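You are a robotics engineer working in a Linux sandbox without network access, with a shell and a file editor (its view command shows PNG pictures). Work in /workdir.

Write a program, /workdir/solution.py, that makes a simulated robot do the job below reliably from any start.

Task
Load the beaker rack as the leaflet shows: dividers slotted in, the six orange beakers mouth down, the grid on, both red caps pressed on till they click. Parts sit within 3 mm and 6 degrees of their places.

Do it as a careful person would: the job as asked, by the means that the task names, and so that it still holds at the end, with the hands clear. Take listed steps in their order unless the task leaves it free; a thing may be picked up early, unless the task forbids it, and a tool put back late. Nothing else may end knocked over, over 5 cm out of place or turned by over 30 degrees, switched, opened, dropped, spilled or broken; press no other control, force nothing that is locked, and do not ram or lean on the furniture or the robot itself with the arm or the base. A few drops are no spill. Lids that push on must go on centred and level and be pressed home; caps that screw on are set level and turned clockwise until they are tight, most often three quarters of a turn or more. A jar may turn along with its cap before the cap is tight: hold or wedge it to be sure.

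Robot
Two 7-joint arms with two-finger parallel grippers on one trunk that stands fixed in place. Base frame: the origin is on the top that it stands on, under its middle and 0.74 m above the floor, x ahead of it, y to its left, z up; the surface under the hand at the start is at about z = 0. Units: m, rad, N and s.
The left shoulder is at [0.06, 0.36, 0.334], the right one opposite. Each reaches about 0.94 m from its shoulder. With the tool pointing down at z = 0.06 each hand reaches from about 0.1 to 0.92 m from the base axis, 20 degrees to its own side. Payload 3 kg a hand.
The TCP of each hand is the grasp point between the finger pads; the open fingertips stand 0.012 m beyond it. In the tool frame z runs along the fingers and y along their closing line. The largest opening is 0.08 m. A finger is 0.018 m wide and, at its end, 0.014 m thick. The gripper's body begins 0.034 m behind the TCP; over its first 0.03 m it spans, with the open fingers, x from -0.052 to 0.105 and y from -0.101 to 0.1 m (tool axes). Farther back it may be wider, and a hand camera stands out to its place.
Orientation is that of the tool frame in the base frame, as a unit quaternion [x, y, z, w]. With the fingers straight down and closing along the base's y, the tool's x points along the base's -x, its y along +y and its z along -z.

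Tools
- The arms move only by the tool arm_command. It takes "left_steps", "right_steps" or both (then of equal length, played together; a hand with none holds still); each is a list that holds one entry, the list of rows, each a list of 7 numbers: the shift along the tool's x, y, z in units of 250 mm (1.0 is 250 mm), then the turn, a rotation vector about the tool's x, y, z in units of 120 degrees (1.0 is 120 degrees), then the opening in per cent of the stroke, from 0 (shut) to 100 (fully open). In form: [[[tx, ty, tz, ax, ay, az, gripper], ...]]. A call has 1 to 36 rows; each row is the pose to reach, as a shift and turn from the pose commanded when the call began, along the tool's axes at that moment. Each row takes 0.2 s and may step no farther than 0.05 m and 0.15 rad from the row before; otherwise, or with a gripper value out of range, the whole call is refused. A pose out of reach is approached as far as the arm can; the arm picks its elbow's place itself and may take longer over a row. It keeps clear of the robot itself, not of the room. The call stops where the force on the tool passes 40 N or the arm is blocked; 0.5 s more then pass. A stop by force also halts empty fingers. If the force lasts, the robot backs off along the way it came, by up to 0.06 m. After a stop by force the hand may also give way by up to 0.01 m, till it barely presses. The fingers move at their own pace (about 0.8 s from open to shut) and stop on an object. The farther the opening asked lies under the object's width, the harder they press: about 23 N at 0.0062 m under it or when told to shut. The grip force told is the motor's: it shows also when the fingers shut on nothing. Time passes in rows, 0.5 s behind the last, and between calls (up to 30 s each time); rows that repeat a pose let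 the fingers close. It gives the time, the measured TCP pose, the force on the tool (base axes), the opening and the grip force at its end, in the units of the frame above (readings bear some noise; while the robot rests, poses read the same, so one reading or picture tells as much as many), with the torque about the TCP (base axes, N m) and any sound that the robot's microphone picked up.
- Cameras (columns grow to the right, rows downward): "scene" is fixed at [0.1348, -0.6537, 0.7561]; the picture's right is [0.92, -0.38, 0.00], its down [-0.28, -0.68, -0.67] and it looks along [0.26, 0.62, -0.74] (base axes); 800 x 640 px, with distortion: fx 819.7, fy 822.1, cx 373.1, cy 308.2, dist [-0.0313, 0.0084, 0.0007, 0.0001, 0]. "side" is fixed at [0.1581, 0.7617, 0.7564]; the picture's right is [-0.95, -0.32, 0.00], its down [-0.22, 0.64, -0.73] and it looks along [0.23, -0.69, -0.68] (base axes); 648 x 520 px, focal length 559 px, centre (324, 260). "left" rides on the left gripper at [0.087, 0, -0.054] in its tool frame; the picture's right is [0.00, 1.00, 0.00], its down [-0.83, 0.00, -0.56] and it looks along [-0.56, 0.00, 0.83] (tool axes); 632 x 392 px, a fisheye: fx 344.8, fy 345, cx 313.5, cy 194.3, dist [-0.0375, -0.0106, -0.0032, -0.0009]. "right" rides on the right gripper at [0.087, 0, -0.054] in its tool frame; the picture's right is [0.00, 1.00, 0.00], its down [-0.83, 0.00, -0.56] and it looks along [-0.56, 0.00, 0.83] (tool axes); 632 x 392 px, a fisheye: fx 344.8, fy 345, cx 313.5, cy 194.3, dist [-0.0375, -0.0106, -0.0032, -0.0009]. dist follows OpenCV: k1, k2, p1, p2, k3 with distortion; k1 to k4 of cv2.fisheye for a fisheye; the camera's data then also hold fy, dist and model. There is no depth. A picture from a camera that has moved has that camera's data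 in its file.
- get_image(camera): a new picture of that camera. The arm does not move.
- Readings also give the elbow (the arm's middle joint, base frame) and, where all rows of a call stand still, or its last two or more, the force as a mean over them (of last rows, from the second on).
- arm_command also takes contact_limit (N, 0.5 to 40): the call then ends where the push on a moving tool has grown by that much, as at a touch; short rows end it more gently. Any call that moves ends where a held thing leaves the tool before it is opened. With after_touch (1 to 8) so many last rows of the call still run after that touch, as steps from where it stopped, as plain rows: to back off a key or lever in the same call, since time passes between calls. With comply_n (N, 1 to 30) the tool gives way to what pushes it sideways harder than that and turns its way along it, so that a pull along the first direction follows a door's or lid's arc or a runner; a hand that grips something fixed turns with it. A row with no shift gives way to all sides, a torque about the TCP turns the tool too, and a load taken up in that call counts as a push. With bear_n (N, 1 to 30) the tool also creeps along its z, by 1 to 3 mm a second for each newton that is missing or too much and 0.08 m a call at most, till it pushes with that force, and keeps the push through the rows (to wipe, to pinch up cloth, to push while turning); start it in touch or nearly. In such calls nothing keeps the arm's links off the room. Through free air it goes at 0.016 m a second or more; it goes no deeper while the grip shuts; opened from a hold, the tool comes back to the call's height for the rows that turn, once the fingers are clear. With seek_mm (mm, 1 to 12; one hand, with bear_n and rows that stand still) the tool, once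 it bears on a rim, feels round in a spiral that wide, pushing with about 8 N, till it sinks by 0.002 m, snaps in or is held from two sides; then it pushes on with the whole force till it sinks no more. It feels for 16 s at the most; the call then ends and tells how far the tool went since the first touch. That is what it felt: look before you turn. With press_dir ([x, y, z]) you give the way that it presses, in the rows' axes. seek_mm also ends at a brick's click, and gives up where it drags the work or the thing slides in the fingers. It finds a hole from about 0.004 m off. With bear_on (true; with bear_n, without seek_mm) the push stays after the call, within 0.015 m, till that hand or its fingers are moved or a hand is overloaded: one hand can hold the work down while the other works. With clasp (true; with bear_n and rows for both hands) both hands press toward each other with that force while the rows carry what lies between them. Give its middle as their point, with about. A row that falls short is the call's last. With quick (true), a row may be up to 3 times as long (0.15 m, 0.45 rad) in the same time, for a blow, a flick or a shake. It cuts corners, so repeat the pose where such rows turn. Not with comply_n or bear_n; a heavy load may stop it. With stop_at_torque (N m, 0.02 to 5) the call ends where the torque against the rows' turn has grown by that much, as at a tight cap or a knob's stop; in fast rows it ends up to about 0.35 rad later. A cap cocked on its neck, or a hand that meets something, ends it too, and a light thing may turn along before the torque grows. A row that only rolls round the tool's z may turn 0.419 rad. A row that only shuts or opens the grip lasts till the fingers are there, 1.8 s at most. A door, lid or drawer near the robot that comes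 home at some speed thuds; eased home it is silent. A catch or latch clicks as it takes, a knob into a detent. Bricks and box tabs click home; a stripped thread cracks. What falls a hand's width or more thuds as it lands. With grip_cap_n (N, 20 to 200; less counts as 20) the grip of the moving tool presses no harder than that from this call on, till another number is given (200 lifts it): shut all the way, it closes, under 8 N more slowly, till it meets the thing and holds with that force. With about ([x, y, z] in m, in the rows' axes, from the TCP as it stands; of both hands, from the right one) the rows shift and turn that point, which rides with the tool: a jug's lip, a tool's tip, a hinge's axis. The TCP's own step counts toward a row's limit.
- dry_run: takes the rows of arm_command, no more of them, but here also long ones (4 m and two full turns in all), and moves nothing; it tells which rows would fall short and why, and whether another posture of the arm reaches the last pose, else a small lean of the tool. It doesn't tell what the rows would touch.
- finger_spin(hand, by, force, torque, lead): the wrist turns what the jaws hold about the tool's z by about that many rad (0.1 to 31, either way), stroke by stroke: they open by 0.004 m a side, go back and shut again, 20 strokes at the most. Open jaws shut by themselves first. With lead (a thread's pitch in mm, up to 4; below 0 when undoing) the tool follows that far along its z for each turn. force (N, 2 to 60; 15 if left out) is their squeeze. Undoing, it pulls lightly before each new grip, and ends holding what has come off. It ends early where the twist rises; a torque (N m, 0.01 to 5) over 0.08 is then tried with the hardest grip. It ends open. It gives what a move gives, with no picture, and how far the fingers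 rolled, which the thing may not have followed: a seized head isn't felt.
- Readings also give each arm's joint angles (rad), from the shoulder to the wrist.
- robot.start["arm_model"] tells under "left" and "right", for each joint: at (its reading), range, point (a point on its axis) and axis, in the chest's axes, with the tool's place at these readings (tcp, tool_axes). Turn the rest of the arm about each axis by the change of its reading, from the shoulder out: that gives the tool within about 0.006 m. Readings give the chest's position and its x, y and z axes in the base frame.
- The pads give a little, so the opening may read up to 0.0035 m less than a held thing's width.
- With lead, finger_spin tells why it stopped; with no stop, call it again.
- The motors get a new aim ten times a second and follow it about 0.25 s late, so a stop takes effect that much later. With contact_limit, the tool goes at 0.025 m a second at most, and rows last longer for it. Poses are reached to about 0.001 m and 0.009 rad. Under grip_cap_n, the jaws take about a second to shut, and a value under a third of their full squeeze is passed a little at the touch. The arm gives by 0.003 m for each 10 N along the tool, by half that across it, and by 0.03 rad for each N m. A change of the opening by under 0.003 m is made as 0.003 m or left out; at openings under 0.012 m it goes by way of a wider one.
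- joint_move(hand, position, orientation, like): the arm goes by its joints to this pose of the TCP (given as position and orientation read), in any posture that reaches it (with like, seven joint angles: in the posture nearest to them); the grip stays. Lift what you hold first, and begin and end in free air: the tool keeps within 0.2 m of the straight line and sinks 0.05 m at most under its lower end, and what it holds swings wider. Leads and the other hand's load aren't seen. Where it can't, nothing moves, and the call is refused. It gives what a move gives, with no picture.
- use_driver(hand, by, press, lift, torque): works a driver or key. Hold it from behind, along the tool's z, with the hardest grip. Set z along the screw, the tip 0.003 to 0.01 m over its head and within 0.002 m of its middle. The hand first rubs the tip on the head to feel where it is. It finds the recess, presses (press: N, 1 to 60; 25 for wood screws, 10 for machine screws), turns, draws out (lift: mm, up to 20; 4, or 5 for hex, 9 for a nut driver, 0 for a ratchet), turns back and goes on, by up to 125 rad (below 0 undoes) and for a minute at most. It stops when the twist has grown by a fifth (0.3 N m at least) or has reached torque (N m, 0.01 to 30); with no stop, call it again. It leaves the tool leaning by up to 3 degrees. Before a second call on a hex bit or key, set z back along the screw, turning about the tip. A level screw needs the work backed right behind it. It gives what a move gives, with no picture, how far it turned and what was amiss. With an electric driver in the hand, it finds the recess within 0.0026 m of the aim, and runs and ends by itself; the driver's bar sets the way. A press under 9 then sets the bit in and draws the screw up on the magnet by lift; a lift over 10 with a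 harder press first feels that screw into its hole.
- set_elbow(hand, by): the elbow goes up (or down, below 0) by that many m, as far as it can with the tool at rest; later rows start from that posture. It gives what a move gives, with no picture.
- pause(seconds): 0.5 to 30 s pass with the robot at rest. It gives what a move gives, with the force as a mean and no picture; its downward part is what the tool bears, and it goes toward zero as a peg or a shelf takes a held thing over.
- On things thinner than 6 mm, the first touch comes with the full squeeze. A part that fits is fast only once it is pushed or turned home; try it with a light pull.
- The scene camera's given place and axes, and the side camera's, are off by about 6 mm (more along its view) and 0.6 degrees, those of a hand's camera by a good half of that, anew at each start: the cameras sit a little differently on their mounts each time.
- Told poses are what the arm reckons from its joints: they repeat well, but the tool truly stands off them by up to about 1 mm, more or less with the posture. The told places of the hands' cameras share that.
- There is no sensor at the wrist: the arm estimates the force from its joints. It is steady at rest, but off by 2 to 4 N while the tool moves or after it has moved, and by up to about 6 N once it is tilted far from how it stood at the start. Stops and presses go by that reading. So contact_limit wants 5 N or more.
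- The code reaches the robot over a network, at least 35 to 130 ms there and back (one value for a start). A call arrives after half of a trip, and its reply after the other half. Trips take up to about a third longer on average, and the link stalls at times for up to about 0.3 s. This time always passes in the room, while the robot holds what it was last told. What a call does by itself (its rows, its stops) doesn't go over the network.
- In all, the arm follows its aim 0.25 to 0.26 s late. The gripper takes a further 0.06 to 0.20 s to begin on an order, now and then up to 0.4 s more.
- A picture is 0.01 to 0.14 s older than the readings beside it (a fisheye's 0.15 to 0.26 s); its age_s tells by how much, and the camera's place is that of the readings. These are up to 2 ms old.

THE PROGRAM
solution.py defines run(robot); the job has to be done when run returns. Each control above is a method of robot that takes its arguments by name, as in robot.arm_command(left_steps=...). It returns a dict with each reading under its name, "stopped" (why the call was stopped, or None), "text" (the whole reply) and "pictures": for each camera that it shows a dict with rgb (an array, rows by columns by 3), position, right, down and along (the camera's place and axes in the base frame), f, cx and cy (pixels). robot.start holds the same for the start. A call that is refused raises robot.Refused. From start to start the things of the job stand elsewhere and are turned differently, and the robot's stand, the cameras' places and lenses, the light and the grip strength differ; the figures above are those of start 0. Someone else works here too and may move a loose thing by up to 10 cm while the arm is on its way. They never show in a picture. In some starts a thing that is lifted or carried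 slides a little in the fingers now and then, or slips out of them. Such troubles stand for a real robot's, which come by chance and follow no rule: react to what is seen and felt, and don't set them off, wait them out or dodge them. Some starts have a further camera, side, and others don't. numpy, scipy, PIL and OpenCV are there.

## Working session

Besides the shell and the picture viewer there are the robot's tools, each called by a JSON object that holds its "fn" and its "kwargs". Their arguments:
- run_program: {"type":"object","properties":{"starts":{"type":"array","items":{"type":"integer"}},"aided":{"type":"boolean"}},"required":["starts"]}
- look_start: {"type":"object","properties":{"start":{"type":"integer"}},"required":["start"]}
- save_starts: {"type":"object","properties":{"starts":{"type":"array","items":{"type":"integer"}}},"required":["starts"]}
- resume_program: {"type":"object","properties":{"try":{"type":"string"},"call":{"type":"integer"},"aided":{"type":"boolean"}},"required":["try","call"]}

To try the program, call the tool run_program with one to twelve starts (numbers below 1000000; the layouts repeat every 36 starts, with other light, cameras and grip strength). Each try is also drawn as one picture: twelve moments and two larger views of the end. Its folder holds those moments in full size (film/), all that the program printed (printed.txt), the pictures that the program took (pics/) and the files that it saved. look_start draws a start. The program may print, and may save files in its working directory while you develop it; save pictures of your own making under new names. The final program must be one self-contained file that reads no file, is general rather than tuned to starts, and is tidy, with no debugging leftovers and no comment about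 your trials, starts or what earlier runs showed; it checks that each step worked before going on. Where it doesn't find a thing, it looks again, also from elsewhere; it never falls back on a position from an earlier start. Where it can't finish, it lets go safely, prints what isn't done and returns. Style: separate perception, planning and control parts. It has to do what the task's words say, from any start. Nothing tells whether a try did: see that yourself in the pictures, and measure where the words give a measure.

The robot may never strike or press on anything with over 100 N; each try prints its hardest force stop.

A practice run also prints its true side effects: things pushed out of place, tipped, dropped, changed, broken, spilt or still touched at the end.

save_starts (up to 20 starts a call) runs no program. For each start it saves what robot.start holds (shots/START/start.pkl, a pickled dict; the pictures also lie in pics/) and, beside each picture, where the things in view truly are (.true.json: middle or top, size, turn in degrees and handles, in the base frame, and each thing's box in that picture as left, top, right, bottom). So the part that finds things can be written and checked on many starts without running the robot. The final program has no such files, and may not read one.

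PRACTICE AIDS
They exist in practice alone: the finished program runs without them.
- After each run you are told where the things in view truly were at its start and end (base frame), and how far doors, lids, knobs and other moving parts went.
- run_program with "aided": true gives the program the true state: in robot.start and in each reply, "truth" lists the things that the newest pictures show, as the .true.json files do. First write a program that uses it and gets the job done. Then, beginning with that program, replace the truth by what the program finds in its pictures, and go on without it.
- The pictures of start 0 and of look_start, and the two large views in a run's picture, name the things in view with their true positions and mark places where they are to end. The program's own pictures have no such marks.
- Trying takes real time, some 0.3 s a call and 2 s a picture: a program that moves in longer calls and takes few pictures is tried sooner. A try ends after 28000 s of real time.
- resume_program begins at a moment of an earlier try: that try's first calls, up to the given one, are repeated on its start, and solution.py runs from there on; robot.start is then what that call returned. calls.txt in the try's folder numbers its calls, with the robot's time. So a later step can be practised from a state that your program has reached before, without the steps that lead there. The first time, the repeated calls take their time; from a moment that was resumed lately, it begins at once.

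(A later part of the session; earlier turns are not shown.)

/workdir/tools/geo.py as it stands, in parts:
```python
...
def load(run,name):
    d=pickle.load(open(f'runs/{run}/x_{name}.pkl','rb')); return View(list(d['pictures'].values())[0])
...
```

```bash
cd /workdir && cat src/40_planning.py src/50_control.py; cat tools/build.sh tools/devlog.py; cat tmp/t.py tmp/collect.py
```

```text
# =============================================================================
# Planning
# =============================================================================

JOINT_MARGINS = np.array([0.1, 0.1, 0.1, 0.02, 0.1, 0.12, 0.12])
STRETCHED_ELBOW = 0.95
LINK_RADIUS = 0.065
NEAR_SHOULDER = 0.34


class Arm:
    """The kinematics of one arm, with its elbow kept above the line to the wrist."""

    def __init__(self, start, side):
        model = start["arm_model"][side]
        chest = pose(start["chest position"], np.array(start["chest axes"]).T)
        self.rest = np.array(model["at"])
        self.limits = np.array(model["range"])
        self.points = apply(chest, model["point"])
        self.axes = unit(np.array(model["axis"]) @ chest[:3, :3].T)
        self.tool = chest @ pose(model["tcp"], np.array(model["tool_axes"]).T)
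        self.shoulder = self.points[1]

    def forward(self, angles):
        """Tool poses, joint points and joint axes for rows of joint angles."""
        frames = np.tile(np.eye(4), (len(angles), 1, 1))
        points, axes = [], []
        for point, axis, angle in zip(self.points, self.axes, (angles - self.rest).T):
            points.append(frames[:, :3, :3] @ point + frames[:, :3, 3])
            axes.append(frames[:, :3, :3] @ axis)
            joint = np.tile(np.eye(4), (len(angles), 1, 1))
            joint[:, :3, :3] = Rotation.from_rotvec(angle[:, None] * axis).as_matrix()
            joint[:, :3, 3] = point - joint[:, :3, :3] @ point
            frames = frames @ joint
        return frames @ self.tool, np.stack(points, 1), np.stack(axes, 1)

    def azimuth(self, points):
        away = np.asarray(points)[..., :2] - self.shoulder[:2]
        return np.arctan2(away[..., 1], away[..., 0])

    def solve(self, poses):
        """Joint angles for the poses, and by how much they stay inside their limits."""
        poses = np.asarray(poses)
        sense = np.sign(self.axes[0, 2])
        azimuth = self.azimuth(poses[:, :3, 3])
        angles = np.tile([0, 0.1, 0, 2.2, 0, 0.8, 0], (len(poses), 1))
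        angles[:, 0] = sense * azimuth
        angles[:, 6] = sense * (azimuth - np.arctan2(-poses[:, 0, 1], poses[:, 1, 1]))
        moving = [0, 1, 3, 4, 5, 6]
        for _ in range(20):
            tools, points, axes = self.forward(angles)
            spin = poses[:, :3, :3] @ tools[:, :3, :3].transpose(0, 2, 1)
            error = np.c_[(poses - tools)[:, :3, 3], 0.3 * Rotation.from_matrix(spin).as_rotvec()]
            rows = np.concatenate([np.cross(axes, tools[:, None, :3, 3] - points), 0.3 * axes], 2)
            rows = rows[:, moving]
            normal = rows @ rows.transpose(0, 2, 1) + 1e-4 * np.eye(6)
            step = np.linalg.solve(normal, rows @ error[:, :, None])[:, :, 0]
            angles[:, moving] += step / np.maximum(1, np.abs(step).max(1, keepdims=True) / 0.4)
            angles[:, 3] = np.clip(angles[:, 3], 0.6, 3.3)
        middle = self.limits[6].mean()
        angles[:, 6] = wrap(angles[:, 6] - middle) + middle
        room = np.minimum(angles - self.limits[:, 0], self.limits[:, 1] - angles) - JOINT_MARGINS
        room = np.minimum(room.min(1), angles[:, 3] - STRETCHED_ELBOW)
        return angles, np.where(np.linalg.norm(error, axis=1) < 1e-3, room, -1)

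    def balls(self, angles):
        """Centres of the balls that cover the links; the first four are at the shoulder."""
        tools, points, axes = self.forward(angles)
        shoulder, upper, elbow, wrist, flange = (points[:, k] for k in (1, 2, 3, 4, 6))
        centres = [shoulder, shoulder + 0.065 * axes[:, 1], shoulder - 0.065 * axes[:, 1]]
        centres += [shoulder + part * (upper - shoulder) for part in (0.3, 0.6, 0.9)]
        centres += [elbow + 0.05 * axes[:, 3], elbow - 0.05 * axes[:, 3]]
        centres += [elbow + part * (wrist - elbow) for part in (0.25, 0.5, 0.75)]
        for across in (0.065, -0.065):
            centres += [wrist + across * axes[:, 5] + back * unit(elbow - wrist) for back in (0, 0.1)]
        centres += [flange - back * tools[:, :3, 2] for back in (0.05, 0.13)]
        return np.stack(centres, 1)

    def solids(self, angles, opening):
        angles = np.array([angles])
        hand = placed(hand_solids(opening), self.forward(angles)[0][0])
        return hand + [Solid.ball(centre, LINK_RADIUS) for centre in self.balls(angles)[0]]


@dataclass
class Space:
    """What one arm has to keep clear of, and what it carries (in the tool frame)."""

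    arm: Arm
    obstacles: list
    opening: float = STROKE
    load: list = field(default_factory=list)

    def clearance(self, poses):
        """For each pose: the room left to the joints, and to the obstacles."""
        poses = np.asarray(poses)
        angles, room = self.arm.solve(poses)
        free = np.full(len(poses), -1.0)
        valid = room > 0
        if valid.any():
            skin = np.vstack([hand_skin(self.opening)] + [s.skin(0.012) for s in self.load])
            points = skin @ poses[valid, :3, :3].transpose(0, 2, 1) + poses[valid, None, :3, 3]
            links = self.arm.balls(angles[valid])[:, 8:]
            free[valid] = np.minimum(self._nearest(points), self._nearest(links) - LINK_RADIUS)
        return room, free

    def _nearest(self, points, ample=0.1):
        nearest = np.full(len(points), ample)
        centres = points.mean(1)
        reach = np.linalg.norm(points - centres[:, None], axis=2).max() + ample
        for solid in self.obstacles:
            close = solid.distance(centres) < reach
            if close.any():
                nearest[close] = np.minimum(nearest[close], solid.distance(points[close]).min(1))
        return nearest

    def route(self, start, goal, margin=0.015):
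        """The lowest clear way from start to goal, as a list of poses, or None."""
        ends = self.clearance([start, goal])[1]
        if ends[1] < 0:
            return None
        margin = min(margin, ends[1] - 0.002, max(ends[0], 0.002) - 0.002)
        lowest = max(start[2, 3], goal[2, 3])
        short = wrap(heading(goal) - heading(start))
        for height in np.arange(lowest, max(lowest, 0.45) + 0.01, 0.04):
            for spin in (short, short - math.copysign(2 * math.pi, short)):
                poses = self._arch(start, goal, height, spin)
                room, free = self.clearance(poses)
                usable = (room > 0) & (free > margin)
                if ends[0] < margin:
                    usable |= np.cumsum(usable | (np.arange(len(poses)) > 3)) == 0
                if usable.all():
                    return poses
        return None

    def _arch(self, start, goal, height, spin):
        """Up, across with a turn by `spin`, bent away from the shoulder, and down."""
        first, last = start.copy(), goal.copy()
        first[2, 3] = last[2, 3] = height
        rest = untwist(inverse(first) @ turn(Z, -spin) @ last)[3:]
        count = max(np.linalg.norm((last - first)[:3, 3]) / 0.035,
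                    (abs(spin) + np.linalg.norm(rest)) / 0.13)
        shoulder = self.arm.shoulder[:2]
        radii = [min(np.linalg.norm(end[:2, 3] - shoulder), NEAR_SHOULDER) for end in (first, last)]
        across = []
        for part in ease(count):
            step = turn(Z, spin * part) @ first @ twist(np.r_[0, 0, 0, rest * part])
            away = first[:2, 3] + part * (last - first)[:2, 3] - shoulder
            least = min(np.interp(part, (0, 0.2, 0.8, 1), (radii[0], 1, 1, radii[1])),
                        np.interp(part, (0, 1), radii) + 0.2 * part * (1 - part), NEAR_SHOULDER)
            step[:3, 3] = *(shoulder + away * max(1, least / np.linalg.norm(away))), height
            across.append(step)
        return line(start, first) + across + line(last, goal)


def ease(count):
    """Fractions of a way of `count` full steps, with a gentle start and end."""
    if count < 1e-3:
        return []
    steps = np.array([0.4] + [1.0] * max(0, math.ceil(count - 0.8)) + [0.4])
    return np.cumsum(steps) / steps.sum()


def line(start, goal, stride=0.035):
    """Poses along the straight way from start to goal."""
    step = untwist(inverse(start) @ goal)
    count = max(np.linalg.norm(step[:3]) / stride, np.linalg.norm(step[3:]) / 0.13)
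    return [start @ twist(step * part) for part in ease(count)]


def gaze(target, yaw, pitch, distance):
    """The tool pose whose camera looks at the target from that distance."""
    tool = downward(yaw, pitch)
    camera = tool @ CAMERA_MOUNT
    tool[:3, 3] = np.asarray(target) - distance * camera[:3, 2] - camera[:3, 3]
    return tool
# =============================================================================
# Control
# =============================================================================

ROWS_PER_CALL = 36
ROW_SHIFT = 0.25
ROW_TURN = 120 * DEGREE


class Link:
    """The robot's tools, with the newest readings kept."""

    def __init__(self, robot):
        self.robot = robot
        self.readings = robot.start

    def call(self, tool, **arguments):
        try:
            reply = getattr(self.robot, tool)(**arguments)
        except self.robot.Refused as refusal:
            raise Setback(f"{tool} was refused: {refusal}") from refusal
        if "left_position" in reply:
            self.readings = reply
        return reply


class Hand:
    """One arm with its gripper and camera."""

    def __init__(self, link, side):
        self.link, self.side = link, side
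        self.arm = Arm(link.readings, side)
        self.aim = self.pose
        self.asked = min(self.width, STROKE)
        self.mount = CAMERA_MOUNT

    def reading(self, name):
        return self.link.readings[f"{self.side}_{name}"]

    @property
    def pose(self):
        return pose(self.reading("position"), Rotation.from_quat(self.reading("orientation")).as_matrix())

    @property
    def width(self):
        return self.reading("width")

    @property
    def force(self):
        return np.array(self.reading("ft_force"))

    @property
    def angles(self):
        return np.array(self.reading("joint angles"))

    def follow(self, poses, settle=0, **options):
        """Go through the poses; the reply of the last call tells whether it was stopped."""
        poses = list(poses) or [self.aim]
        poses += poses[-1:] * settle
        while True:
            rows, local = [], inverse(self.aim)
            while poses and len(rows) < ROWS_PER_CALL:
                step = untwist(local @ poses[0])
                if np.linalg.norm(step[3:]) > 2.9:
                    break
                rows.append([*step[:3] / ROW_SHIFT, *step[3:] / ROW_TURN, 100 * self.asked / STROKE])
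                goal = poses.pop(0)
            steps = {f"{self.side}_steps": [np.array(rows).tolist()]}
            reply = self.link.call("arm_command", **steps, **options)
            distance, angle = gap(goal, self.pose)
            astray = distance > 0.012 or angle > 0.08
            if astray and not reply["stopped"]:
                reply = dict(reply, stopped="the arm fell short of its aim")
            self.aim = self.pose if reply["stopped"] else goal
            if reply["stopped"] or not poses:
                return reply

    def move(self, poses, settle=0):
        """Go through the poses in free air."""
        stopped = self.follow(poses, settle)["stopped"]
        if stopped:
            raise Setback(f"the {self.side} arm was stopped: {stopped}")

    def slide(self, goal, settle=0, stride=0.035):
        self.move(line(self.aim, goal, stride), settle)

    def grip(self, opening):
        self.asked = opening
        self.follow([], settle=2)

    def snap(self):
        """A picture from the hand's camera, with the camera's pose as the tool's readings give it."""
        picture = self.link.call("get_image", camera=self.side)["pictures"][self.side]
        axes = np.array([picture["right"], picture["down"], picture["along"]]).T
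        turned = Rotation.from_matrix(axes @ CAMERA_MOUNT[:3, :3].T).as_matrix()
        return View(picture, pose(self.reading("position"), turned), self.mount, self.width)
#!/bin/bash
# build.sh [dev] [job file]: joins src/ into solution.py
cd /workdir
JOB=${2:-src/60_job.py}
{ for f in src/[0-5]*.py; do cat $f; printf '\n\n'; done; cat $JOB; } > lib_built.py
cp lib_built.py solution.py
[ "$1" = dev ] && cat tools/devlog.py >> solution.py
python3 -c "import ast;ast.parse(open('solution.py').read())"


# ---- development wrapper: records the calls of a try -------------------------
_real_run = run


class _Recorder:
    def __init__(self, robot):
        self._robot, self.start, self.Refused, self.log = robot, robot.start, robot.Refused, []
        self.log.append(("start", {}, self._slim(robot.start)))
        globals()["REC"] = self

    def _slim(self, reply):
        out = {k: v for k, v in reply.items() if k != "pictures"}
        out["pictures"] = {c: {k: v for k, v in p.items() if k != "rgb"} for c, p in reply.get("pictures", {}).items()}
        if "truth" in reply:
            self.truth = reply["truth"]
        return out

    def __getattr__(self, name):
        def call(**kw):
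            try:
                reply = getattr(self._robot, name)(**kw)
            except self._robot.Refused as e:
                self.log.append((name, kw, {"refused": str(e)}))
                raise
            self.log.append((name, kw, self._slim(reply)))
            return reply
        return call


def run(robot):
    import pickle
    rec = _Recorder(robot)
    try:
        _real_run(rec)
    finally:
        pickle.dump(rec.log, open("log.pkl", "wb"))
from lib_built import *
import pickle,time
np.set_printoptions(precision=3,suppress=True,linewidth=200)
st=pickle.load(open('shots/6/start.pkl','rb'))
for side in SIDES:
    a=Arm(st,side); s=np.sign(a.shoulder[1])
    P=[shift(0.35,s*0.66,0.32)@downward(s*45*DEGREE)]+[gaze((x,s*0.2,0),0,30*DEGREE,0.45) for x in (0.46,0.27)]+[shift(0.3,0,0.2)@downward(30*DEGREE)]
    t=time.time(); q,r=a.solve(P); print(time.time()-t,'\n',q,r)
    for z in (0.015,0.08,0.2):
        for pitch in (-20,0,15,30,45):
            rr=np.arange(0.1,0.95,0.01); q,r=a.solve([shift(0.06+x,a.shoulder[1],z)@downward(0,pitch*DEGREE) for x in rr]); print(z,pitch,rr[r>0][[0,-1]],end=' | ')
        print()
def run(robot):
    link = Link(robot)
    hands = {s: Hand(link, s) for s in SIDES}
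    T = {}
    for t in robot.start['truth']: T.setdefault(t['name'], []).append(t)
    fixed = fixed_solids([h.arm.shoulder for h in hands.values()])
    obst = fixed + [Solid.box((0.05,0.6),(-0.7,0.7),(0,0.115)), Solid(shift(0.53,0,0)@turn(Y,-55*DEGREE)@shift(0.165,0,-0.1), np.array([0.165,1,0.1]))]
    def space(h):
        o = hands['left' if h.side=='right' else 'right']
        return Space(h.arm, obst + o.arm.solids(o.angles, o.width))
    def go(h, goal, settle=0):
        r = space(h).route(h.aim, goal)
        if r is None: print('no route', h.side, goal[:3,3], space(h).clearance([h.aim,goal])); return False
        h.move(r, settle); return True
    def park(h):
        s = np.sign(h.arm.shoulder[1])
        return go(h, shift(0.35, s*0.66, 0.32) @ downward(s*45*DEGREE))
    for h in hands.values():
        g = h.aim.copy(); g[2,3] = max(g[2,3], 0.36); h.slide(g)
    for h in hands.values(): park(h)
    rack = np.array(T['small blue beaker rack'][0]['centre']) if 'small blue beaker rack' in T else np.array([0.25,0,0])
    rack[2] = 0.02
    for h in hands.values():
        s = np.sign(h.arm.shoulder[1])
        for x in (0.46, 0.27):
            if go(h, gaze((x, s*0.2, 0), 0, 30*DEGREE, 0.45), 3): h.snap(); print('survey', h.side, h.angles, gap(h.aim,h.pose))
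        az = h.arm.azimuth(rack)
        for yaw, pitch, d in [(-80,20,0.27),(-30,0,0.28),(0,30,0.24),(45,10,0.33),(100,0,0.27),(160,15,0.25)]:
            if go(h, gaze(rack, az - s*yaw*DEGREE, pitch*DEGREE, d), 3): h.snap(); print('cal', h.side, h.angles, gap(h.aim,h.pose))
        park(h)
```

```bash
cd /workdir && export PYTHONPATH=$PYTHONPATH:/workdir:/workdir/tools && python3 tmp/t.py; echo $PYTHONPATH; cat tools/geo.py tools/montage.py; python3 - <<'E'
import pickle
st=pickle.load(open('shots/6/start.pkl','rb'))
print(st.keys()); print({k:(v if k!='rgb' else v.shape) for k,v in st['pictures']['right'].items()})
print(st['text'])
import json,glob
print(open(glob.glob('shots/6/pics/*scene*.true.json')[0]).read()[:3000])
E
```

```text
0.008786678314208984 
 [[-0.803 -0.381  0.     2.504  0.     1.019 -0.017]
 [ 0.296 -0.01   0.     1.973  0.148  1.683  0.275]
 [ 0.448 -0.566  0.     2.518  0.219  1.667  0.416]
 [ 0.983 -0.125  0.     2.601 -0.     0.666  0.459]] [0.513 1.023 0.498 0.416]
0.015 -20 [0.43 0.83] | 0.015 0 [0.28 0.77] | 0.015 15 [0.23 0.72] | 0.015 30 [0.17 0.66] | 0.015 45 [0.11 0.6 ] | 
0.08 -20 [0.36 0.84] | 0.08 0 [0.31 0.78] | 0.08 15 [0.25 0.72] | 0.08 30 [0.19 0.67] | 0.08 45 [0.14 0.61] | 
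0.2 -20 [0.38 0.85] | 0.2 0 [0.3  0.78] | 0.2 15 [0.24 0.72] | 0.2 30 [0.18 0.66] | 0.2 45 [0.13 0.61] | 
0.006916046142578125 
 [[-0.802 -0.381  0.     2.504 -0.     1.019 -0.017]
 [ 0.297 -0.01   0.     1.973  0.148  1.682  0.276]
 [ 0.448 -0.566  0.     2.518  0.22   1.666  0.416]
 [ 0.983 -0.124  0.     2.6   -0.     0.666  1.507]] [0.513 1.023 0.499 0.417]
0.015 -20 [0.43 0.83] | 0.015 0 [0.28 0.77] | 0.015 15 [0.23 0.72] | 0.015 30 [0.17 0.66] | 0.015 45 [0.11 0.6 ] | 
0.08 -20 [0.36 0.84] | 0.08 0 [0.31 0.78] | 0.08 15 [0.25 0.72] | 0.08 30 [0.19 0.67] | 0.08 45 [0.14 0.61] | 
0.2 -20 [0.38 0.85] | 0.2 0 [0.3  0.78] | 0.2 15 [0.24 0.72] | 0.2 30 [0.18 0.66] | 0.2 45 [0.13 0.61] | 
import numpy as np, cv2, pickle
from scipy.spatial.transform import Rotation as Rot
class View:
    def __init__(s,p,corr=None):
        s.p=p; s.rgb=p['rgb']; s.c=np.array(p['position'],float)
        R=np.array([p['right'],p['down'],p['along']],float).T
        u,_,vt=np.linalg.svd(R); s.R=u@vt
        s.c0,s.R0=s.c.copy(),s.R.copy()
        s.fx=p['f']; s.fy=p.get('fy',p['f']); s.cx=p['cx']; s.cy=p['cy']; s.model=p.get('model','pin'); s.k=np.array(p.get('dist',[0]*5),float)
        if corr is not None: s.correct(corr)
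    def correct(s,x):
        s.c=s.c0+s.R0@x[:3]; s.R=s.R0@Rot.from_rotvec(x[3:6]).as_matrix()
    def proj(s,P):
        q=(np.asarray(P,float)-s.c)@s.R
        if s.model=='fisheye':
            r=np.hypot(q[...,0],q[...,1])+1e-12; th=np.arctan2(r,q[...,2]); t2=th*th; k=s.k
            d=th*(1+t2*(k[0]+t2*(k[1]+t2*(k[2]+t2*k[3]))))/r
            return np.stack([s.fx*q[...,0]*d+s.cx,s.fy*q[...,1]*d+s.cy],-1)
        x=q[...,0]/q[...,2]; y=q[...,1]/q[...,2]; r2=x*x+y*y; k=s.k
        g=1+r2*(k[0]+r2*(k[1]+r2*k[4]))
        return np.stack([s.fx*(x*g+2*k[2]*x*y+k[3]*(r2+2*x*x))+s.cx,s.fy*(y*g+k[2]*(r2+2*y*y)+2*k[3]*x*y)+s.cy],-1)
    def ray(s,uv):
        uv=np.asarray(uv,float); x=(uv[...,0]-s.cx)/s.fx; y=(uv[...,1]-s.cy)/s.fy
        d=np.hypot(x,y)+1e-12; th=d.copy(); k=s.k
        for _ in range(12):
            t2=th*th; th=d/(1+t2*(k[0]+t2*(k[1]+t2*(k[2]+t2*k[3]))))
        return np.stack([x/d*np.sin(th),y/d*np.sin(th),np.cos(th)],-1)@s.R.T
    def plane(s,uv,z):
        r=s.ray(uv); return s.c+r*((z-s.c[2])/r[...,2])[...,None]
    def rect(s,o,ax,ay,hx,hy,res):
        u=np.arange(-hx,hx+1e-9,res); v=np.arange(-hy,hy+1e-9,res)
        P=np.asarray(o)+u[None,:,None]*np.asarray(ax)+v[:,None,None]*np.asarray(ay)
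        uv=s.proj(P).astype(np.float32)
        return cv2.remap(s.rgb,uv[...,0],uv[...,1],cv2.INTER_CUBIC)
def load(run,name):
    d=pickle.load(open(f'runs/{run}/x_{name}.pkl','rb')); return View(list(d['pictures'].values())[0])
def gridlines(im,hx,hy,res,step=0.01):
    im=im.copy()
    for k in range(-int(hx/step),int(hx/step)+1):
        x=int(round((hx+k*step)/res)); im[::4,min(x,im.shape[1]-1)]=(255,255,0); cv2.putText(im,str(int(round(k*step*1000))),(x-10,12),0,0.35,(255,0,255),1)
    for k in range(-int(hy/step),int(hy/step)+1):
        y=int(round((hy+k*step)/res)); im[min(y,im.shape[0]-1),::4]=(255,255,0); cv2.putText(im,str(int(round(k*step*1000))),(0,y+3),0,0.35,(255,0,255),1)
    return im
def save(f,im): cv2.imwrite(f,im[...,::-1])
import sys, cv2, numpy as np
def montage(files, out, cols=3, w=None, labels=None):
    ims=[]
    for i,f in enumerate(files):
        im=cv2.imread(f) if isinstance(f,str) else f
        if im is None: im=np.zeros((100,100,3),np.uint8)
        if w: im=cv2.resize(im,(w,int(im.shape[0]*w/im.shape[1])),interpolation=cv2.INTER_AREA if w<im.shape[1] else cv2.INTER_CUBIC)
        im=im.copy()
        if labels: cv2.putText(im,str(labels[i]),(5,20),0,0.6,(0,255,255),2)
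        ims.append(im)
    H=max(i.shape[0] for i in ims); W=max(i.shape[1] for i in ims)
    rows=(len(ims)+cols-1)//cols
    M=np.zeros((rows*H,cols*W,3),np.uint8)
    for i,im in enumerate(ims):
        r,c=divmod(i,cols); M[r*H:r*H+im.shape[0],c*W:c*W+im.shape[1]]=im
    cv2.imwrite(out,M)
if __name__=='__main__':
    out=sys.argv[1]; cols=int(sys.argv[2]); w=int(sys.argv[3]); fs=sys.argv[4:]
    montage(fs,out,cols,w or None,[f.split('/')[-1][:-4] for f in fs])
dict_keys(['stopped', 'text', 'time', 'left_position', 'left_orientation', 'left_ft_force', 'left_moment', 'left_width', 'left_finger_force', 'left_joint angles', 'left_elbow', 'right_position', 'right_orientation', 'right_ft_force', 'right_moment', 'right_width', 'right_finger_force', 'right_joint angles', 'right_elbow', 'chest position', 'chest axes', 'pictures', 'arm_model'])
{'position': array([ 0.5323, -0.2488,  0.336 ]), 'right': array([ 2.e-04,  1.e+00, -1.e-04]), 'down': array([ 8.265e-01, -1.000e-04,  5.629e-01]), 'along': array([ 5.629e-01, -2.000e-04, -8.265e-01]), 'f': 344.8, 'cx': 313.5, 'cy': 194.3, 'fy': 345.0, 'dist': array([-0.0375, -0.0106, -0.0032, -0.0009]), 'model': 'fisheye', 'age_s': 0.202, 'rgb': (392, 632, 3)}
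time: 0.0
left_position: [0.6265, 0.2151, 0.3437]
left_orientation: [0.0, 1.0, 0.0, 0.0]
left_ft_force: [0.0, 0.0, 0.0]
left_moment: [0.0, 0.0, 0.0]
left_width: 0.08
left_finger_force: 0.0
left_joint angles: [0.159, 0.101, 0.096, 1.911, -0.01, 1.129, 0.257]
left_elbow: [0.1712, 0.334, 0.6401]
right_position: [0.6181, -0.2486, 0.2822]
right_orientation: [0.0, 1.0, 0.0, 0.0]
right_ft_force: [0.0, 0.0, 0.0]
right_moment: [0.0, 0.0, 0.0]
right_width: 0.08
right_finger_force: 0.0
right_joint angles: [0.105, 0.113, 0.094, 2.059, -0.012, 0.969, 0.206]
right_elbow: [0.1759, -0.3401, 0.6388]
chest position: [0.0, 0.0001, 0.3341]
chest axes: [[1.0, 0.0, 0.0], [0.0, 1.0, 0.0], [0.0, 0.0, 1.0]]
{"time_s": 0.0, "things": [{"name": "small blue beaker rack", "centre": [0.255, -0.011, 0.057], "size": [0.242, 0.142, 0.108], "yaw": -160.0, "tilt": 0, "foot_top_z": [0.003, 0.111], "box": [196, 284, 392, 428]}, {"name": "long divider", "centre": [0.335, 0.228, 0.036], "size": [0.199, 0.004, 0.056], "yaw": 0.0, "tilt": 0, "foot_top_z": [0.008, 0.064], "box": [299, 221, 430, 254]}, {"name": "short divider", "centre": [0.335, 0.28, 0.036], "size": [0.131, 0.004, 0.056], "yaw": 0.0, "tilt": 0, "foot_top_z": [0.008, 0.064], "box": [324, 202, 407, 233]}, {"name": "short divider", "centre": [0.335, 0.332, 0.036], "size": [0.131, 0.004, 0.056], "yaw": 0.0, "tilt": 0, "foot_top_z": [0.008, 0.064], "box": [326, 184, 407, 214]}, {"name": "orange beaker", "centre": [0.247, -0.168, 0.04], "size": [0.056, 0.056, 0.08], "yaw": 3.0, "tilt": 180, "foot_top_z": [0.0, 0.08], "box": [251, 409, 303, 488]}, {"name": "orange beaker", "centre": [0.133, -0.215, 0.04], "size": [0.056, 0.056, 0.08], "yaw": 2.0, "tilt": 180, "foot_top_z": [0.0, 0.08], "box": [136, 442, 199, 524]}, {"name": "orange beaker", "centre": [0.348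, -0.169, 0.04], "size": [0.056, 0.056, 0.08], "yaw": -2.0, "tilt": 180, "foot_top_z": [0.0, 0.08], "box": [342, 412, 390, 491]}, {"name": "orange beaker", "centre": [0.299, -0.29, 0.04], "size": [0.056, 0.056, 0.08], "yaw": -28.0, "tilt": 180, "foot_top_z": [0.0, 0.08], "box": [286, 506, 342, 594]}, {"name": "orange beaker", "centre": [0.458, -0.164, 0.04], "size": [0.056, 0.056, 0.08], "yaw": -30.0, "tilt": 180, "foot_top_z": [0.0, 0.08], "box": [436, 410, 488, 489]}, {"name": "orange beaker", "centre": [0.473, -0.287, 0.04], "size": [0.056, 0.056, 0.08], "yaw": 11.0, "tilt": 180, "foot_top_z": [0.0, 0.08], "box": [455, 507, 515, 594]}, {"name": "hold-down grid", "centre": [0.48, 0.035, 0.014], "size": [0.25, 0.091, 0.028], "yaw": -93.0, "tilt": 0, "foot_top_z": [0.0, 0.028], "box": [432, 282, 504, 413]}, {"name": "red locking cap", "centre": [0.386, 0.446, 0.01], "size": [0.02, 0.02, 0.02], "yaw": -124.0, "tilt": 0, "foot_top_z": [0.0, 0.02], "box": [391, 169, 403, 184]}, {"name": "red locking cap", "centre": [0.181, 0.185, 0.01], "size": [0.02, 0.02, 0.02], "yaw": 24.0, "tilt": 0, "foot_top_z": [0.0, 0.02], "box": [256, 259, 271, 277]}, {"name": "beaker rack leaflet", "centre": [0.648, -0.013, 0.133], "size": [0.42, 0.193, 0.265], "yaw": -90.0, "tilt": 0, "foot_top_z": [0.0, 0.265], "box": [507, 176, 723, 518]}]}
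```

{"fn": "run_program", "kwargs": {"starts": [0,1,2,3,4,5,8,9,15,23,27,35], "aided": true}}

```text
start 0: the program ran to its end; ended at 97 s after 40 calls; force stops 0; side effects: none; picture: runs/007_start0/film.png
truly, at the start (base frame, m): 
truly, at the end (base frame, m): 
survey right [ 0.368 -0.012 -0.07   1.976  0.145  1.679  0.278] (np.float64(0.0005563606742056302), np.float64(0.004542774682832873))
survey right [ 0.443 -0.567  0.005  2.519  0.22   1.665  0.415] (np.float64(0.0003288760551678257), np.float64(0.004542774682832977))
cal right [ 0.552 -0.162  0.44   2.597  0.541  0.869  0.906] (np.float64(0.0004438797613278413), np.float64(0.006036541816083601))
cal right [ 0.731 -0.424  0.517  2.852  0.323  0.693  0.393] (np.float64(0.0003878606622708187), np.float64(0.0020017389124111443))
cal right [ 0.656  0.237  0.438  2.199 -0.091  1.253  0.079] (np.float64(0.0003128508453645736), np.float64(0.003898567530670946))
cal right [ 0.702 -0.394  0.325  2.665 -0.014  0.969 -0.867] (np.float64(0.00035919176674426034), np.float64(0.004141410034892279))
cal right [ 0.838 -0.127  0.098  2.635  0.017  0.635 -1.909] (np.float64(0.000218305531674063), np.float64(0.0034053029751115334))
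cal right [ 0.946 -0.171  0.119  2.808 -0.255  0.262 -2.573] (np.float64(0.000541622312075701), np.float64(0.0027120470862740014))
survey left [ 0.037 -0.012  0.258  1.974  0.148  1.682  0.272] (np.float64(0.0003452430517296488), np.float64(0.0020238234527576397))
survey left [ 0.105 -0.59   0.293  2.51   0.316  1.712  0.272] (np.float64(0.0008731052017078608), np.float64(0.0020238234527576184))
cal left [ 0.147 -0.218  0.848  2.588  0.642  0.918  0.826] (np.float64(0.00037395450557023495), np.float64(0.005701360092946234))
cal left [ 0.456 -0.515  0.826  2.833  0.559  0.757  0.223] (np.float64(0.00042471611619083745), np.float64(0.002001738912411227))
cal left [ 0.276  0.318  0.831  2.194 -0.215  1.271  0.182] (np.float64(0.0009187218900407867), np.float64(0.004890918350383746))
cal left [ 0.401 -0.464  0.628  2.667  0.155  0.974 -1.005] (np.float64(0.00021136704626605139), np.float64(0.00524517727265502))
cal left [ 0.543 -0.138  0.401  2.635  0.086  0.637 -1.96 ] (np.float64(0.000421090740773276), np.float64(0.0049215406136776385))
cal left [ 0.716 -0.185  0.382  2.815 -0.105  0.255 -2.679] (np.float64(0.00019296336577309076), np.float64(0.004649422759865962))

start 1: the program ran to its end; ended at 95 s after 40 calls; force stops 0; side effects: none; picture: runs/007_start1/film.png
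truly, at the start (base frame, m): 
truly, at the end (base frame, m): 
survey right [ 0.309 -0.012 -0.012  1.974  0.147  1.682  0.276] (np.float64(0.00024593137021013437), np.float64(0.002023823452757636))
survey right [ 0.367 -0.569  0.072  2.519  0.243  1.676  0.382] (np.float64(0.0010549093138237761), np.float64(0.0028451547522229054))
cal right [ 0.501 -0.168  0.492  2.601  0.555  0.871  0.895] (np.float64(0.0007240470269023779), np.float64(0.0013633861828378769))
cal right [ 0.696 -0.436  0.557  2.854  0.36   0.696  0.37 ] (np.float64(0.0004510462624395294), np.float64(0.0020101175161187897))
cal right [ 0.609  0.244  0.485  2.197 -0.103  1.258  0.087] (np.float64(0.000569335058862849), np.float64(0.0031473891707074265))
cal right [ 0.663 -0.403  0.361  2.669  0.009  0.965 -0.887] (np.float64(0.000302020900736753), np.float64(0.002533048189768936))
cal right [ 0.799 -0.127  0.136  2.635  0.026  0.634 -1.915] (np.float64(0.0004493952561612639), np.float64(0.003470503207910185))
cal right [ 0.918 -0.173  0.15   2.812 -0.227  0.257 -2.592] (np.float64(0.0006221453881282992), np.float64(0.0043118113165955645))
survey left [ 0.555 -0.012 -0.258  1.976  0.148  1.679  0.276] (np.float64(0.0004972066176267782), np.float64(0.0025745718597559686))
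survey left [ 0.623 -0.576 -0.152  2.524  0.168  1.648  0.487] (np.float64(0.0002974960414823973), np.float64(0.0025745718597560492))
cal left [ 0.763 -0.154  0.229  2.604  0.503  0.848  0.932] (np.float64(0.00055442333812941), np.float64(0.0024696018751874014))
cal left [ 0.892 -0.398  0.333  2.857  0.208  0.672  0.478] (np.float64(0.0004849003090824521), np.float64(0.0034057777455408175))
cal left [ 0.846  0.223  0.243  2.197 -0.051  1.253  0.044] (np.float64(0.00046385263398057784), np.float64(0.003232781496784488))
cal left [ 0.911 -0.379  0.113  2.665 -0.11   0.972 -0.789] (np.float64(0.00012940639907328444), np.float64(0.002423836486172652))
cal left [ 1.045 -0.127 -0.113  2.637 -0.028  0.63  -1.874] (np.float64(0.00045018856740549956), np.float64(0.002009096146132776))
cal left [ 1.126 -0.169 -0.079  2.801 -0.342  0.279 -2.513] (np.float64(0.000411759462389882), np.float64(0.005338662125076042))

start 2: the program ran to its end; ended at 98 s after 40 calls; force stops 0; side effects: none; picture: runs/007_start2/film.png
truly, at the start (base frame, m): 
truly, at the end (base frame, m): 
survey right [ 0.012 -0.014  0.283  1.974  0.152  1.681  0.274] (np.float64(0.0004315561831476284), np.float64(0.004542774682832891))
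survey right [ 0.07  -0.6    0.323  2.508  0.33   1.717  0.258] (np.float64(0.00044221247058740725), np.float64(0.004542774682832992))
cal right [ 0.103 -0.23   0.888  2.587  0.656  0.925  0.817] (np.float64(0.0003347069537777638), np.float64(0.003490142025977558))
cal right [ 0.415 -0.539  0.869  2.829  0.599  0.777  0.194] (np.float64(0.0007532836174849101), np.float64(0.004477726381320678))
cal right [ 0.251  0.326  0.857  2.192 -0.222  1.278  0.187] (np.float64(0.000766268244588583), np.float64(0.0013045662144558648))
cal right [ 0.351 -0.482  0.681  2.663  0.187  0.983 -1.026] (np.float64(0.00023689255316450728), np.float64(0.004146731143408681))
cal right [ 0.494 -0.141  0.452  2.637  0.099  0.632 -1.97 ] (np.float64(0.0003739335951517529), np.float64(0.004472431024604678))
cal right [ 0.682 -0.187  0.421  2.813 -0.068  0.257 -2.71 ] (np.float64(0.0005484666819279344), np.float64(0.002651585565895593))
survey left [-0.131 -0.01   0.426  1.97   0.152  1.684  0.272] (np.float64(0.000893061507202504), np.float64(0.00300406046036174))
survey left [-0.051 -0.621  0.422  2.501  0.365  1.742  0.202] (np.float64(0.0007976096260119665), np.float64(0.00300406046036164))
cal left [-0.117 -0.312  1.105  2.574  0.756  0.988  0.747] (np.float64(0.0002754034173437459), np.float64(0.002454669216612897))
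cal left [ 0.298 -0.62   1.     2.817  0.721  0.834  0.108] (np.float64(0.0003118779595068634), np.float64(0.0020112762525952162))
cal left [ 0.07   0.419  1.051  2.189 -0.326  1.302  0.272] (np.float64(0.00048291291250017546), np.float64(0.0034349365092033565))
cal left [ 0.232 -0.532  0.799  2.658  0.276  0.998 -1.094] (np.float64(0.0006638124828542294), np.float64(0.0024977242578805956))
cal left [ 0.349 -0.15   0.602  2.634  0.143  0.639 -2.002] (np.float64(0.000539040249360288), np.float64(0.002866948088470642))
cal left [ 0.576 -0.197  0.545  2.813  0.007  0.257 -2.759] (np.float64(0.0002605267553075458), np.float64(0.003998777851542411))

start 3: the program ran to its end; ended at 95 s after 40 calls; force stops 0; side effects: none; picture: runs/007_start3/film.png
truly, at the start (base frame, m): 
truly, at the end (base frame, m): 
survey right [ 0.248 -0.01   0.049  1.972  0.147  1.682  0.281] (np.float64(0.0006464322457409688), np.float64(0.004757397815629597))
survey right [ 0.344 -0.569  0.093  2.515  0.25   1.679  0.379] (np.float64(0.0007035904569996747), np.float64(0.004757397815629643))
cal right [ 0.447 -0.173  0.546  2.597  0.564  0.876  0.888] (np.float64(0.0007877147403063399), np.float64(0.0014987612831590994))
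cal right [ 0.654 -0.442  0.602  2.847  0.382  0.705  0.353] (np.float64(0.0007261028454833401), np.float64(0.003080838730363636))
cal right [ 0.562  0.25   0.534  2.197 -0.113  1.255  0.094] (np.float64(0.0004342349121806227), np.float64(0.0035669407092714343))
cal right [ 0.627 -0.408  0.4    2.667  0.03   0.967 -0.902] (np.float64(0.00019904469202239205), np.float64(0.004584530693268205))
cal right [ 0.766 -0.127  0.173  2.635  0.038  0.634 -1.927] (np.float64(0.0004714216950628276), np.float64(0.0026393563830459242))
cal right [ 0.885 -0.175  0.188  2.81  -0.22   0.258 -2.594] (np.float64(0.000928143745502168), np.float64(0.005632020797209929))
survey left [ 0.084 -0.012  0.211  1.976  0.15   1.682  0.274] (np.float64(0.0008708248915657927), np.float64(0.002023823452757638))
survey left [ 0.169 -0.581  0.241  2.512  0.298  1.703  0.298] (np.float64(0.0005372077445007957), np.float64(0.004482410754041847))
cal left [ 0.251 -0.197  0.74   2.592  0.616  0.902  0.85 ] (np.float64(0.00041753170184525814), np.float64(0.0029002190051946194))
cal left [ 0.499 -0.501  0.78   2.841  0.522  0.742  0.25 ] (np.float64(0.0005574876294279344), np.float64(0.0017292168783285549))
cal left [ 0.36   0.291  0.744  2.196 -0.178  1.267  0.15 ] (np.float64(0.0005033704677140975), np.float64(0.003040077434166161))
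cal left [ 0.464 -0.445  0.567  2.667  0.112  0.97  -0.967] (np.float64(0.0006264969787173011), np.float64(0.003873283996992791))
cal left [ 0.578 -0.136  0.367  2.637  0.075  0.632 -1.95 ] (np.float64(0.00036862503651586935), np.float64(0.005981790481391567))
cal left [ 0.749 -0.182  0.346  2.817 -0.11   0.25  -2.679] (np.float64(0.00037633861002644346), np.float64(0.0041483696557598005))

start 4: the program ran to its end; ended at 96 s after 40 calls; force stops 0; side effects: none; picture: runs/007_start4/film.png
truly, at the start (base frame, m): 
truly, at the end (base frame, m): 
survey right [-0.063 -0.01   0.36   1.97   0.15   1.684  0.274] (np.float64(0.0005322756391253025), np.float64(0.002023823452757636))
survey right [-0.005 -0.613  0.386  2.505  0.351  1.733  0.223] (np.float64(0.0003969368408786795), np.float64(0.00031114601230463533))
cal right [-0.028 -0.271  1.019  2.58   0.709  0.955  0.778] (np.float64(0.0007302344003435518), np.float64(0.00182586684629133))
cal right [ 0.34  -0.583  0.953  2.82   0.67   0.81   0.143] (np.float64(0.0004753191661907402), np.float64(0.0019999119447545607))
cal right [ 0.147  0.37   0.967  2.192 -0.274  1.285  0.229] (np.float64(0.00011136701569624876), np.float64(0.0019607412895306995))
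cal right [ 0.274 -0.513  0.757  2.663  0.243  0.986 -1.07 ] (np.float64(0.0004287160189240282), np.float64(0.006909090113321612))
cal right [ 0.414 -0.143  0.534  2.632  0.122  0.641 -1.983] (np.float64(0.00042586544151330133), np.float64(0.005839682558365391))
cal right [ 0.62  -0.194  0.494  2.815 -0.033  0.25  -2.726] (np.float64(0.0005680978905956311), np.float64(0.005368542436741969))
survey left [ 0.489 -0.012 -0.19   1.976  0.148  1.681  0.279] (np.float64(0.0007826550000243482), np.float64(0.0028451547522229215))
survey left [ 0.567 -0.571 -0.105  2.522  0.185  1.655  0.468] (np.float64(0.0004183772593975355), np.float64(0.0028451547522229063))
cal left [ 0.703 -0.155  0.288  2.602  0.511  0.857  0.925] (np.float64(0.00023139617725685986), np.float64(0.0015367720226042475))
cal left [ 0.845 -0.403  0.386  2.855  0.237  0.679  0.456] (np.float64(0.0006035921092091996), np.float64(0.0035386545920149766))
cal left [ 0.792  0.225  0.3    2.199 -0.059  1.251  0.051] (np.float64(0.0003188763253575541), np.float64(0.0012305930444687309))
cal left [ 0.857 -0.382  0.168  2.665 -0.086  0.972 -0.805] (np.float64(0.0003779758090097683), np.float64(0.0035709275660463177))
cal left [ 0.991 -0.126 -0.059  2.634 -0.016  0.637 -1.883] (np.float64(0.0002824158884310642), np.float64(0.006326985410764504))
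cal left [ 1.079 -0.171 -0.026  2.805 -0.318  0.276 -2.529] (np.float64(0.0004569344582730404), np.float64(0.002560185708266613))

start 5: the program ran to its end; ended at 96 s after 40 calls; force stops 0; side effects: none; picture: runs/007_start5/film.png
truly, at the start (base frame, m): 
truly, at the end (base frame, m): 
survey right [ 0.225 -0.012  0.073  1.976  0.148  1.679  0.276] (np.float64(0.0007778045432337516), np.float64(0.004078434934517402))
survey right [ 0.291 -0.574  0.136  2.517  0.265  1.682  0.353] (np.float64(0.0006899371076988943), np.float64(0.004078434934517518))
cal right [ 0.393 -0.178  0.602  2.595  0.574  0.883  0.878] (np.float64(0.0005215942123917661), np.float64(0.0035355103371612993))
cal right [ 0.616 -0.452  0.644  2.845  0.415  0.714  0.326] (np.float64(0.0004791460737908439), np.float64(0.004503542895449406))
cal right [ 0.515  0.257  0.583  2.199 -0.133  1.255  0.113] (np.float64(0.0007389493941748647), np.float64(0.004856121930704728))
cal right [ 0.588 -0.417  0.44   2.669  0.045  0.965 -0.916] (np.float64(0.00012726478029857899), np.float64(0.0032016317666384423))
cal right [ 0.728 -0.129  0.209  2.637  0.049  0.632 -1.936] (np.float64(0.0005753052451493587), np.float64(0.002033490099903441))
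cal right [ 0.855 -0.175  0.222  2.81  -0.204  0.26  -2.609] (np.float64(0.0001455483166623997), np.float64(0.004564001664918545))
survey left [ 0.175 -0.01   0.122  1.972  0.15   1.684  0.279] (np.float64(0.0003916702976486012), np.float64(0.004584241391954264))
survey left [ 0.278 -0.572  0.147  2.515  0.269  1.688  0.349] (np.float64(0.00036395134703590283), np.float64(0.0040116054098195564))
cal left [ 0.377 -0.176  0.614  2.594  0.579  0.888  0.874] (np.float64(0.00029822558603691767), np.float64(0.003673014052267867))
cal left [ 0.607 -0.461  0.658  2.847  0.426  0.714  0.325] (np.float64(0.0005623553739942666), np.float64(0.0028279914769846477))
cal left [ 0.503  0.258  0.597  2.199 -0.133  1.257  0.113] (np.float64(0.0003949072318106052), np.float64(0.004057351322607799))
cal left [ 0.576 -0.417  0.452  2.665  0.051  0.97  -0.918] (np.float64(0.0003110498713363891), np.float64(0.003052435867649429))
cal left [ 0.716 -0.129  0.223  2.634  0.049  0.635 -1.93 ] (np.float64(0.0006440796779280182), np.float64(0.00274807031508258))
cal left [ 0.85  -0.176  0.229  2.812 -0.188  0.258 -2.62 ] (np.float64(0.0005803487379097365), np.float64(0.0024370729222560356))

start 8: the program ran to its end; ended at 96 s after 40 calls; force stops 0; side effects: none; picture: runs/007_start8/film.png
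truly, at the start (base frame, m): small blue beaker rack middle [0.204, -0.011, 0.057], turned 162.0 degrees; long divider middle [0.335, 0.178, 0.036], turned 0.0 degrees; short divider middle [0.335, 0.23, 0.036], turned 0.0 degrees; short divider middle [0.335, 0.282, 0.036], turned 0.0 degrees; orange beaker middle [0.142, -0.18, 0.04], turned -29.0 degrees; orange beaker middle [0.195, -0.284, 0.04], turned -14.0 degrees; orange beaker middle [0.342, -0.223, 0.04], turned -8.0 degrees; orange beaker middle [0.347, -0.319, 0.04], turned -26.0 degrees; orange beaker middle [0.471, -0.203, 0.04], turned -18.0 degrees; orange beaker middle [0.439, -0.357, 0.04], turned 34.0 degrees; hold-down grid middle [0.478, -0.005, 0.014], turned -93.0 degrees; red locking cap middle [0.276, 0.134, 0.01], turned -97.0 degrees; red locking cap middle [0.199, 0.212, 0.01], turned -42.0 degrees; beaker rack leaflet middle [0.662, 0.025, 0.133], turned -90.0 degrees
truly, at the end (base frame, m): small blue beaker rack middle [0.204, -0.011, 0.057], turned 162.0 degrees; long divider middle [0.335, 0.178, 0.036], turned 0.0 degrees; short divider middle [0.335, 0.23, 0.036], turned 0.0 degrees; short divider middle [0.335, 0.282, 0.036], turned 0.0 degrees; orange beaker middle [0.142, -0.18, 0.04], turned -29.0 degrees; orange beaker middle [0.195, -0.284, 0.04], turned -14.0 degrees; orange beaker middle [0.342, -0.223, 0.04], turned -8.0 degrees; orange beaker middle [0.347, -0.319, 0.04], turned -26.0 degrees; orange beaker middle [0.471, -0.203, 0.04], turned -18.0 degrees; orange beaker middle [0.439, -0.357, 0.04], turned 34.0 degrees; hold-down grid middle [0.478, -0.005, 0.014], turned -93.0 degrees; red locking cap middle [0.276, 0.134, 0.01], turned -97.0 degrees; red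 locking cap middle [0.199, 0.212, 0.01], turned -42.0 degrees; spacer sleeve middle [0.315, 0.545, 0.015], turned 0.0 degrees; knurled brass nozzle middle [0.431, 0.545, 0.02], turned 0.0 degrees; black thumb nut middle [0.373, 0.545, 0.009], turned 0.0 degrees
survey right [ 0.141 -0.014  0.155  1.977  0.147  1.677  0.276] (np.float64(0.0005812944956574936), np.float64(0.0066330009451396315))
survey right [ 0.22  -0.579  0.199  2.515  0.284  1.689  0.325] (np.float64(0.0007700659473832643), np.float64(0.006633000945139752))
cal right [ 0.361 -0.302  0.724  2.676  0.684  0.934  0.787] (np.float64(0.0006277171760431707), np.float64(0.0028616714943398916))
cal right [ 0.672 -0.602  0.733  2.92   0.574  0.784  0.229] (np.float64(0.000749419950031419), np.float64(0.005868553651510925))
cal right [ 0.464  0.192  0.723  2.3   -0.122  1.227  0.105] (np.float64(0.0005392876132935649), np.float64(0.004150286700540116))
cal right [ 0.618 -0.539  0.511  2.749  0.136  0.99  -0.995] (np.float64(0.0004919629751709511), np.float64(0.0032290490933897195))
cal right [ 0.78  -0.215  0.25   2.728  0.087  0.625 -1.974] (np.float64(0.0006879113160411062), np.float64(0.002114557489195472))
cal right [ 0.958 -0.262  0.227  2.901 -0.141  0.255 -2.653] (np.float64(0.0004838269460060066), np.float64(0.005406509528611796))
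survey left [ 0.211 -0.01   0.086  1.974  0.148  1.681  0.278] (np.float64(0.00026596692996407213), np.float64(0.002574571859755966))
survey left [ 0.279 -0.572  0.145  2.515  0.267  1.684  0.347] (np.float64(0.0005614588822488039), np.float64(0.004316449762455161))
cal left [ 0.426 -0.22   0.682  2.62   0.618  0.901  0.845] (np.float64(0.0004323888527311562), np.float64(0.0029667896047960913))
cal left [ 0.689 -0.511  0.709  2.868  0.487  0.74   0.276] (np.float64(0.0003661415637985796), np.float64(0.0056483774421407385))
cal left [ 0.546  0.241  0.665  2.232 -0.134  1.246  0.117] (np.float64(0.0002721275169019542), np.float64(0.004995980181103521))
cal left [ 0.654 -0.459  0.49   2.691  0.086  0.976 -0.948] (np.float64(0.0002592833839154737), np.float64(0.0038628083603927665))
cal left [ 0.803 -0.157  0.251  2.665  0.059  0.63  -1.943] (np.float64(0.00026563090709443623), np.float64(0.0047151425988377045))
cal left [ 0.955 -0.202  0.244  2.841 -0.159  0.253 -2.639] (np.float64(0.0004985504109863909), np.float64(0.0034099241197789224))

start 9: the program ran to its end; ended at 95 s after 40 calls; force stops 0; side effects: none; picture: runs/007_start9/film.png
truly, at the start (base frame, m): small blue beaker rack middle [0.25, 0.001, 0.057], turned 33.0 degrees; long divider middle [0.335, 0.178, 0.036], turned 0.0 degrees; short divider middle [0.335, 0.23, 0.036], turned 0.0 degrees; short divider middle [0.335, 0.282, 0.036], turned 0.0 degrees; orange beaker middle [0.26, -0.211, 0.04], turned 6.0 degrees; orange beaker middle [0.154, -0.244, 0.04], turned -11.0 degrees; orange beaker middle [0.35, -0.22, 0.04], turned -28.0 degrees; orange beaker middle [0.304, -0.355, 0.04], turned -5.0 degrees; orange beaker middle [0.444, -0.229, 0.04], turned 14.0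 degrees; orange beaker middle [0.492, -0.336, 0.04], turned -26.0 degrees; hold-down grid middle [0.466, 0.023, 0.014], turned -88.0 degrees; red locking cap middle [0.561, 0.23, 0.01], turned 62.0 degrees; red locking cap middle [0.515, 0.238, 0.01], turned 3.0 degrees; beaker rack leaflet middle [0.649, -0.032, 0.133], turned -93.0 degrees; knurled brass nozzle middle [0.479, 0.545, 0.02], turned 0.0 degrees; steel rinse arm middle [0.36, 0.465, 0.007], turned 0.0 degrees
truly, at the end (base frame, m): small blue beaker rack middle [0.25, 0.001, 0.057], turned 33.0 degrees; long divider middle [0.335, 0.178, 0.036], turned 0.0 degrees; short divider middle [0.335, 0.23, 0.036], turned 0.0 degrees; short divider middle [0.335, 0.282, 0.036], turned 0.0 degrees; orange beaker middle [0.26, -0.211, 0.04], turned 6.0 degrees; orange beaker middle [0.154, -0.244, 0.04], turned -11.0 degrees; orange beaker middle [0.35, -0.22, 0.04], turned -28.0 degrees; orange beaker middle [0.304, -0.355, 0.04], turned -5.0 degrees; orange beaker middle [0.444, -0.229, 0.04], turned 14.0 degrees; orange beaker middle [0.492, -0.336, 0.04], turned -26.0 degrees; hold-down grid middle [0.466, 0.023, 0.014], turned -88.0 degrees; red locking cap middle [0.561, 0.23, 0.01], turned 62.0 degrees; red locking cap middle [0.515, 0.238, 0.01], turned 3.0 degrees; spacer sleeve middle [0.315, 0.545, 0.015], turned 0.0 degrees; knurled brass nozzle middle [0.431, 0.545, 0.02], turned 0.0 degrees; black thumb nut middle [0.373, 0.545, 0.009], turned 0.0 degrees
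survey right [ 0.127 -0.012  0.168  1.974  0.152  1.682  0.274] (np.float64(0.00028655915266181356), np.float64(0.0040116054098195695))
survey right [ 0.208 -0.581  0.206  2.515  0.291  1.696  0.316] (np.float64(0.0006764962096720951), np.float64(0.0040116054098195564))
cal right [ 0.297 -0.188  0.698  2.592  0.6    0.894  0.86 ] (np.float64(0.00030408241403440686), np.float64(0.0011820220483005261))
cal right [ 0.55  -0.473  0.723  2.841  0.469  0.721  0.293] (np.float64(0.0005113935766435686), np.float64(0.0051596997806716205))
cal right [ 0.435  0.278  0.668  2.192 -0.157  1.265  0.133] (np.float64(0.00043249005539157105), np.float64(0.0026191767880504265))
cal right [ 0.52  -0.424  0.51   2.662  0.082  0.972 -0.944] (np.float64(0.000551883352795109), np.float64(0.00516084226463881))
cal right [ 0.66  -0.129  0.283  2.637  0.056  0.628 -1.936] (np.float64(0.00043207739738425647), np.float64(0.00416704635405646))
cal right [ 0.81  -0.176  0.278  2.81  -0.155  0.257 -2.644] (np.float64(0.0007881090559191682), np.float64(0.0015949171000480013))
survey left [ 0.155 -0.012  0.143  1.972  0.147  1.682  0.278] (np.float64(0.00040899149663253245), np.float64(0.0032602962586636432))
survey left [ 0.23  -0.576  0.188  2.513  0.279  1.693  0.328] (np.float64(0.0006670681430521767), np.float64(0.004757397815629643))
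cal left [ 0.323 -0.19   0.67   2.599  0.595  0.89   0.864] (np.float64(0.0005777413000236989), np.float64(0.002136644274989783))
cal left [ 0.572 -0.475  0.696  2.848  0.463  0.723  0.295] (np.float64(0.0003964745563943834), np.float64(0.0030707090426796784))
cal left [ 0.454  0.264  0.644  2.203 -0.148  1.257  0.124] (np.float64(0.0004347767737953683), np.float64(0.006305214649639556))
cal left [ 0.541 -0.429  0.487  2.672  0.075  0.963 -0.939] (np.float64(0.0006103405167207393), np.float64(0.004592427132531676))
cal left [ 0.681 -0.134  0.258  2.641  0.056  0.63  -1.939] (np.float64(0.000394191422946897), np.float64(0.002190879561337018))
cal left [ 0.824 -0.178  0.258  2.812 -0.173  0.265 -2.627] (np.float64(0.0006509514746636823), np.float64(0.008277572928247521))

start 15: the program ran to its end; ended at 96 s after 40 calls; force stops 0; side effects: none; picture: runs/007_start15/film.png
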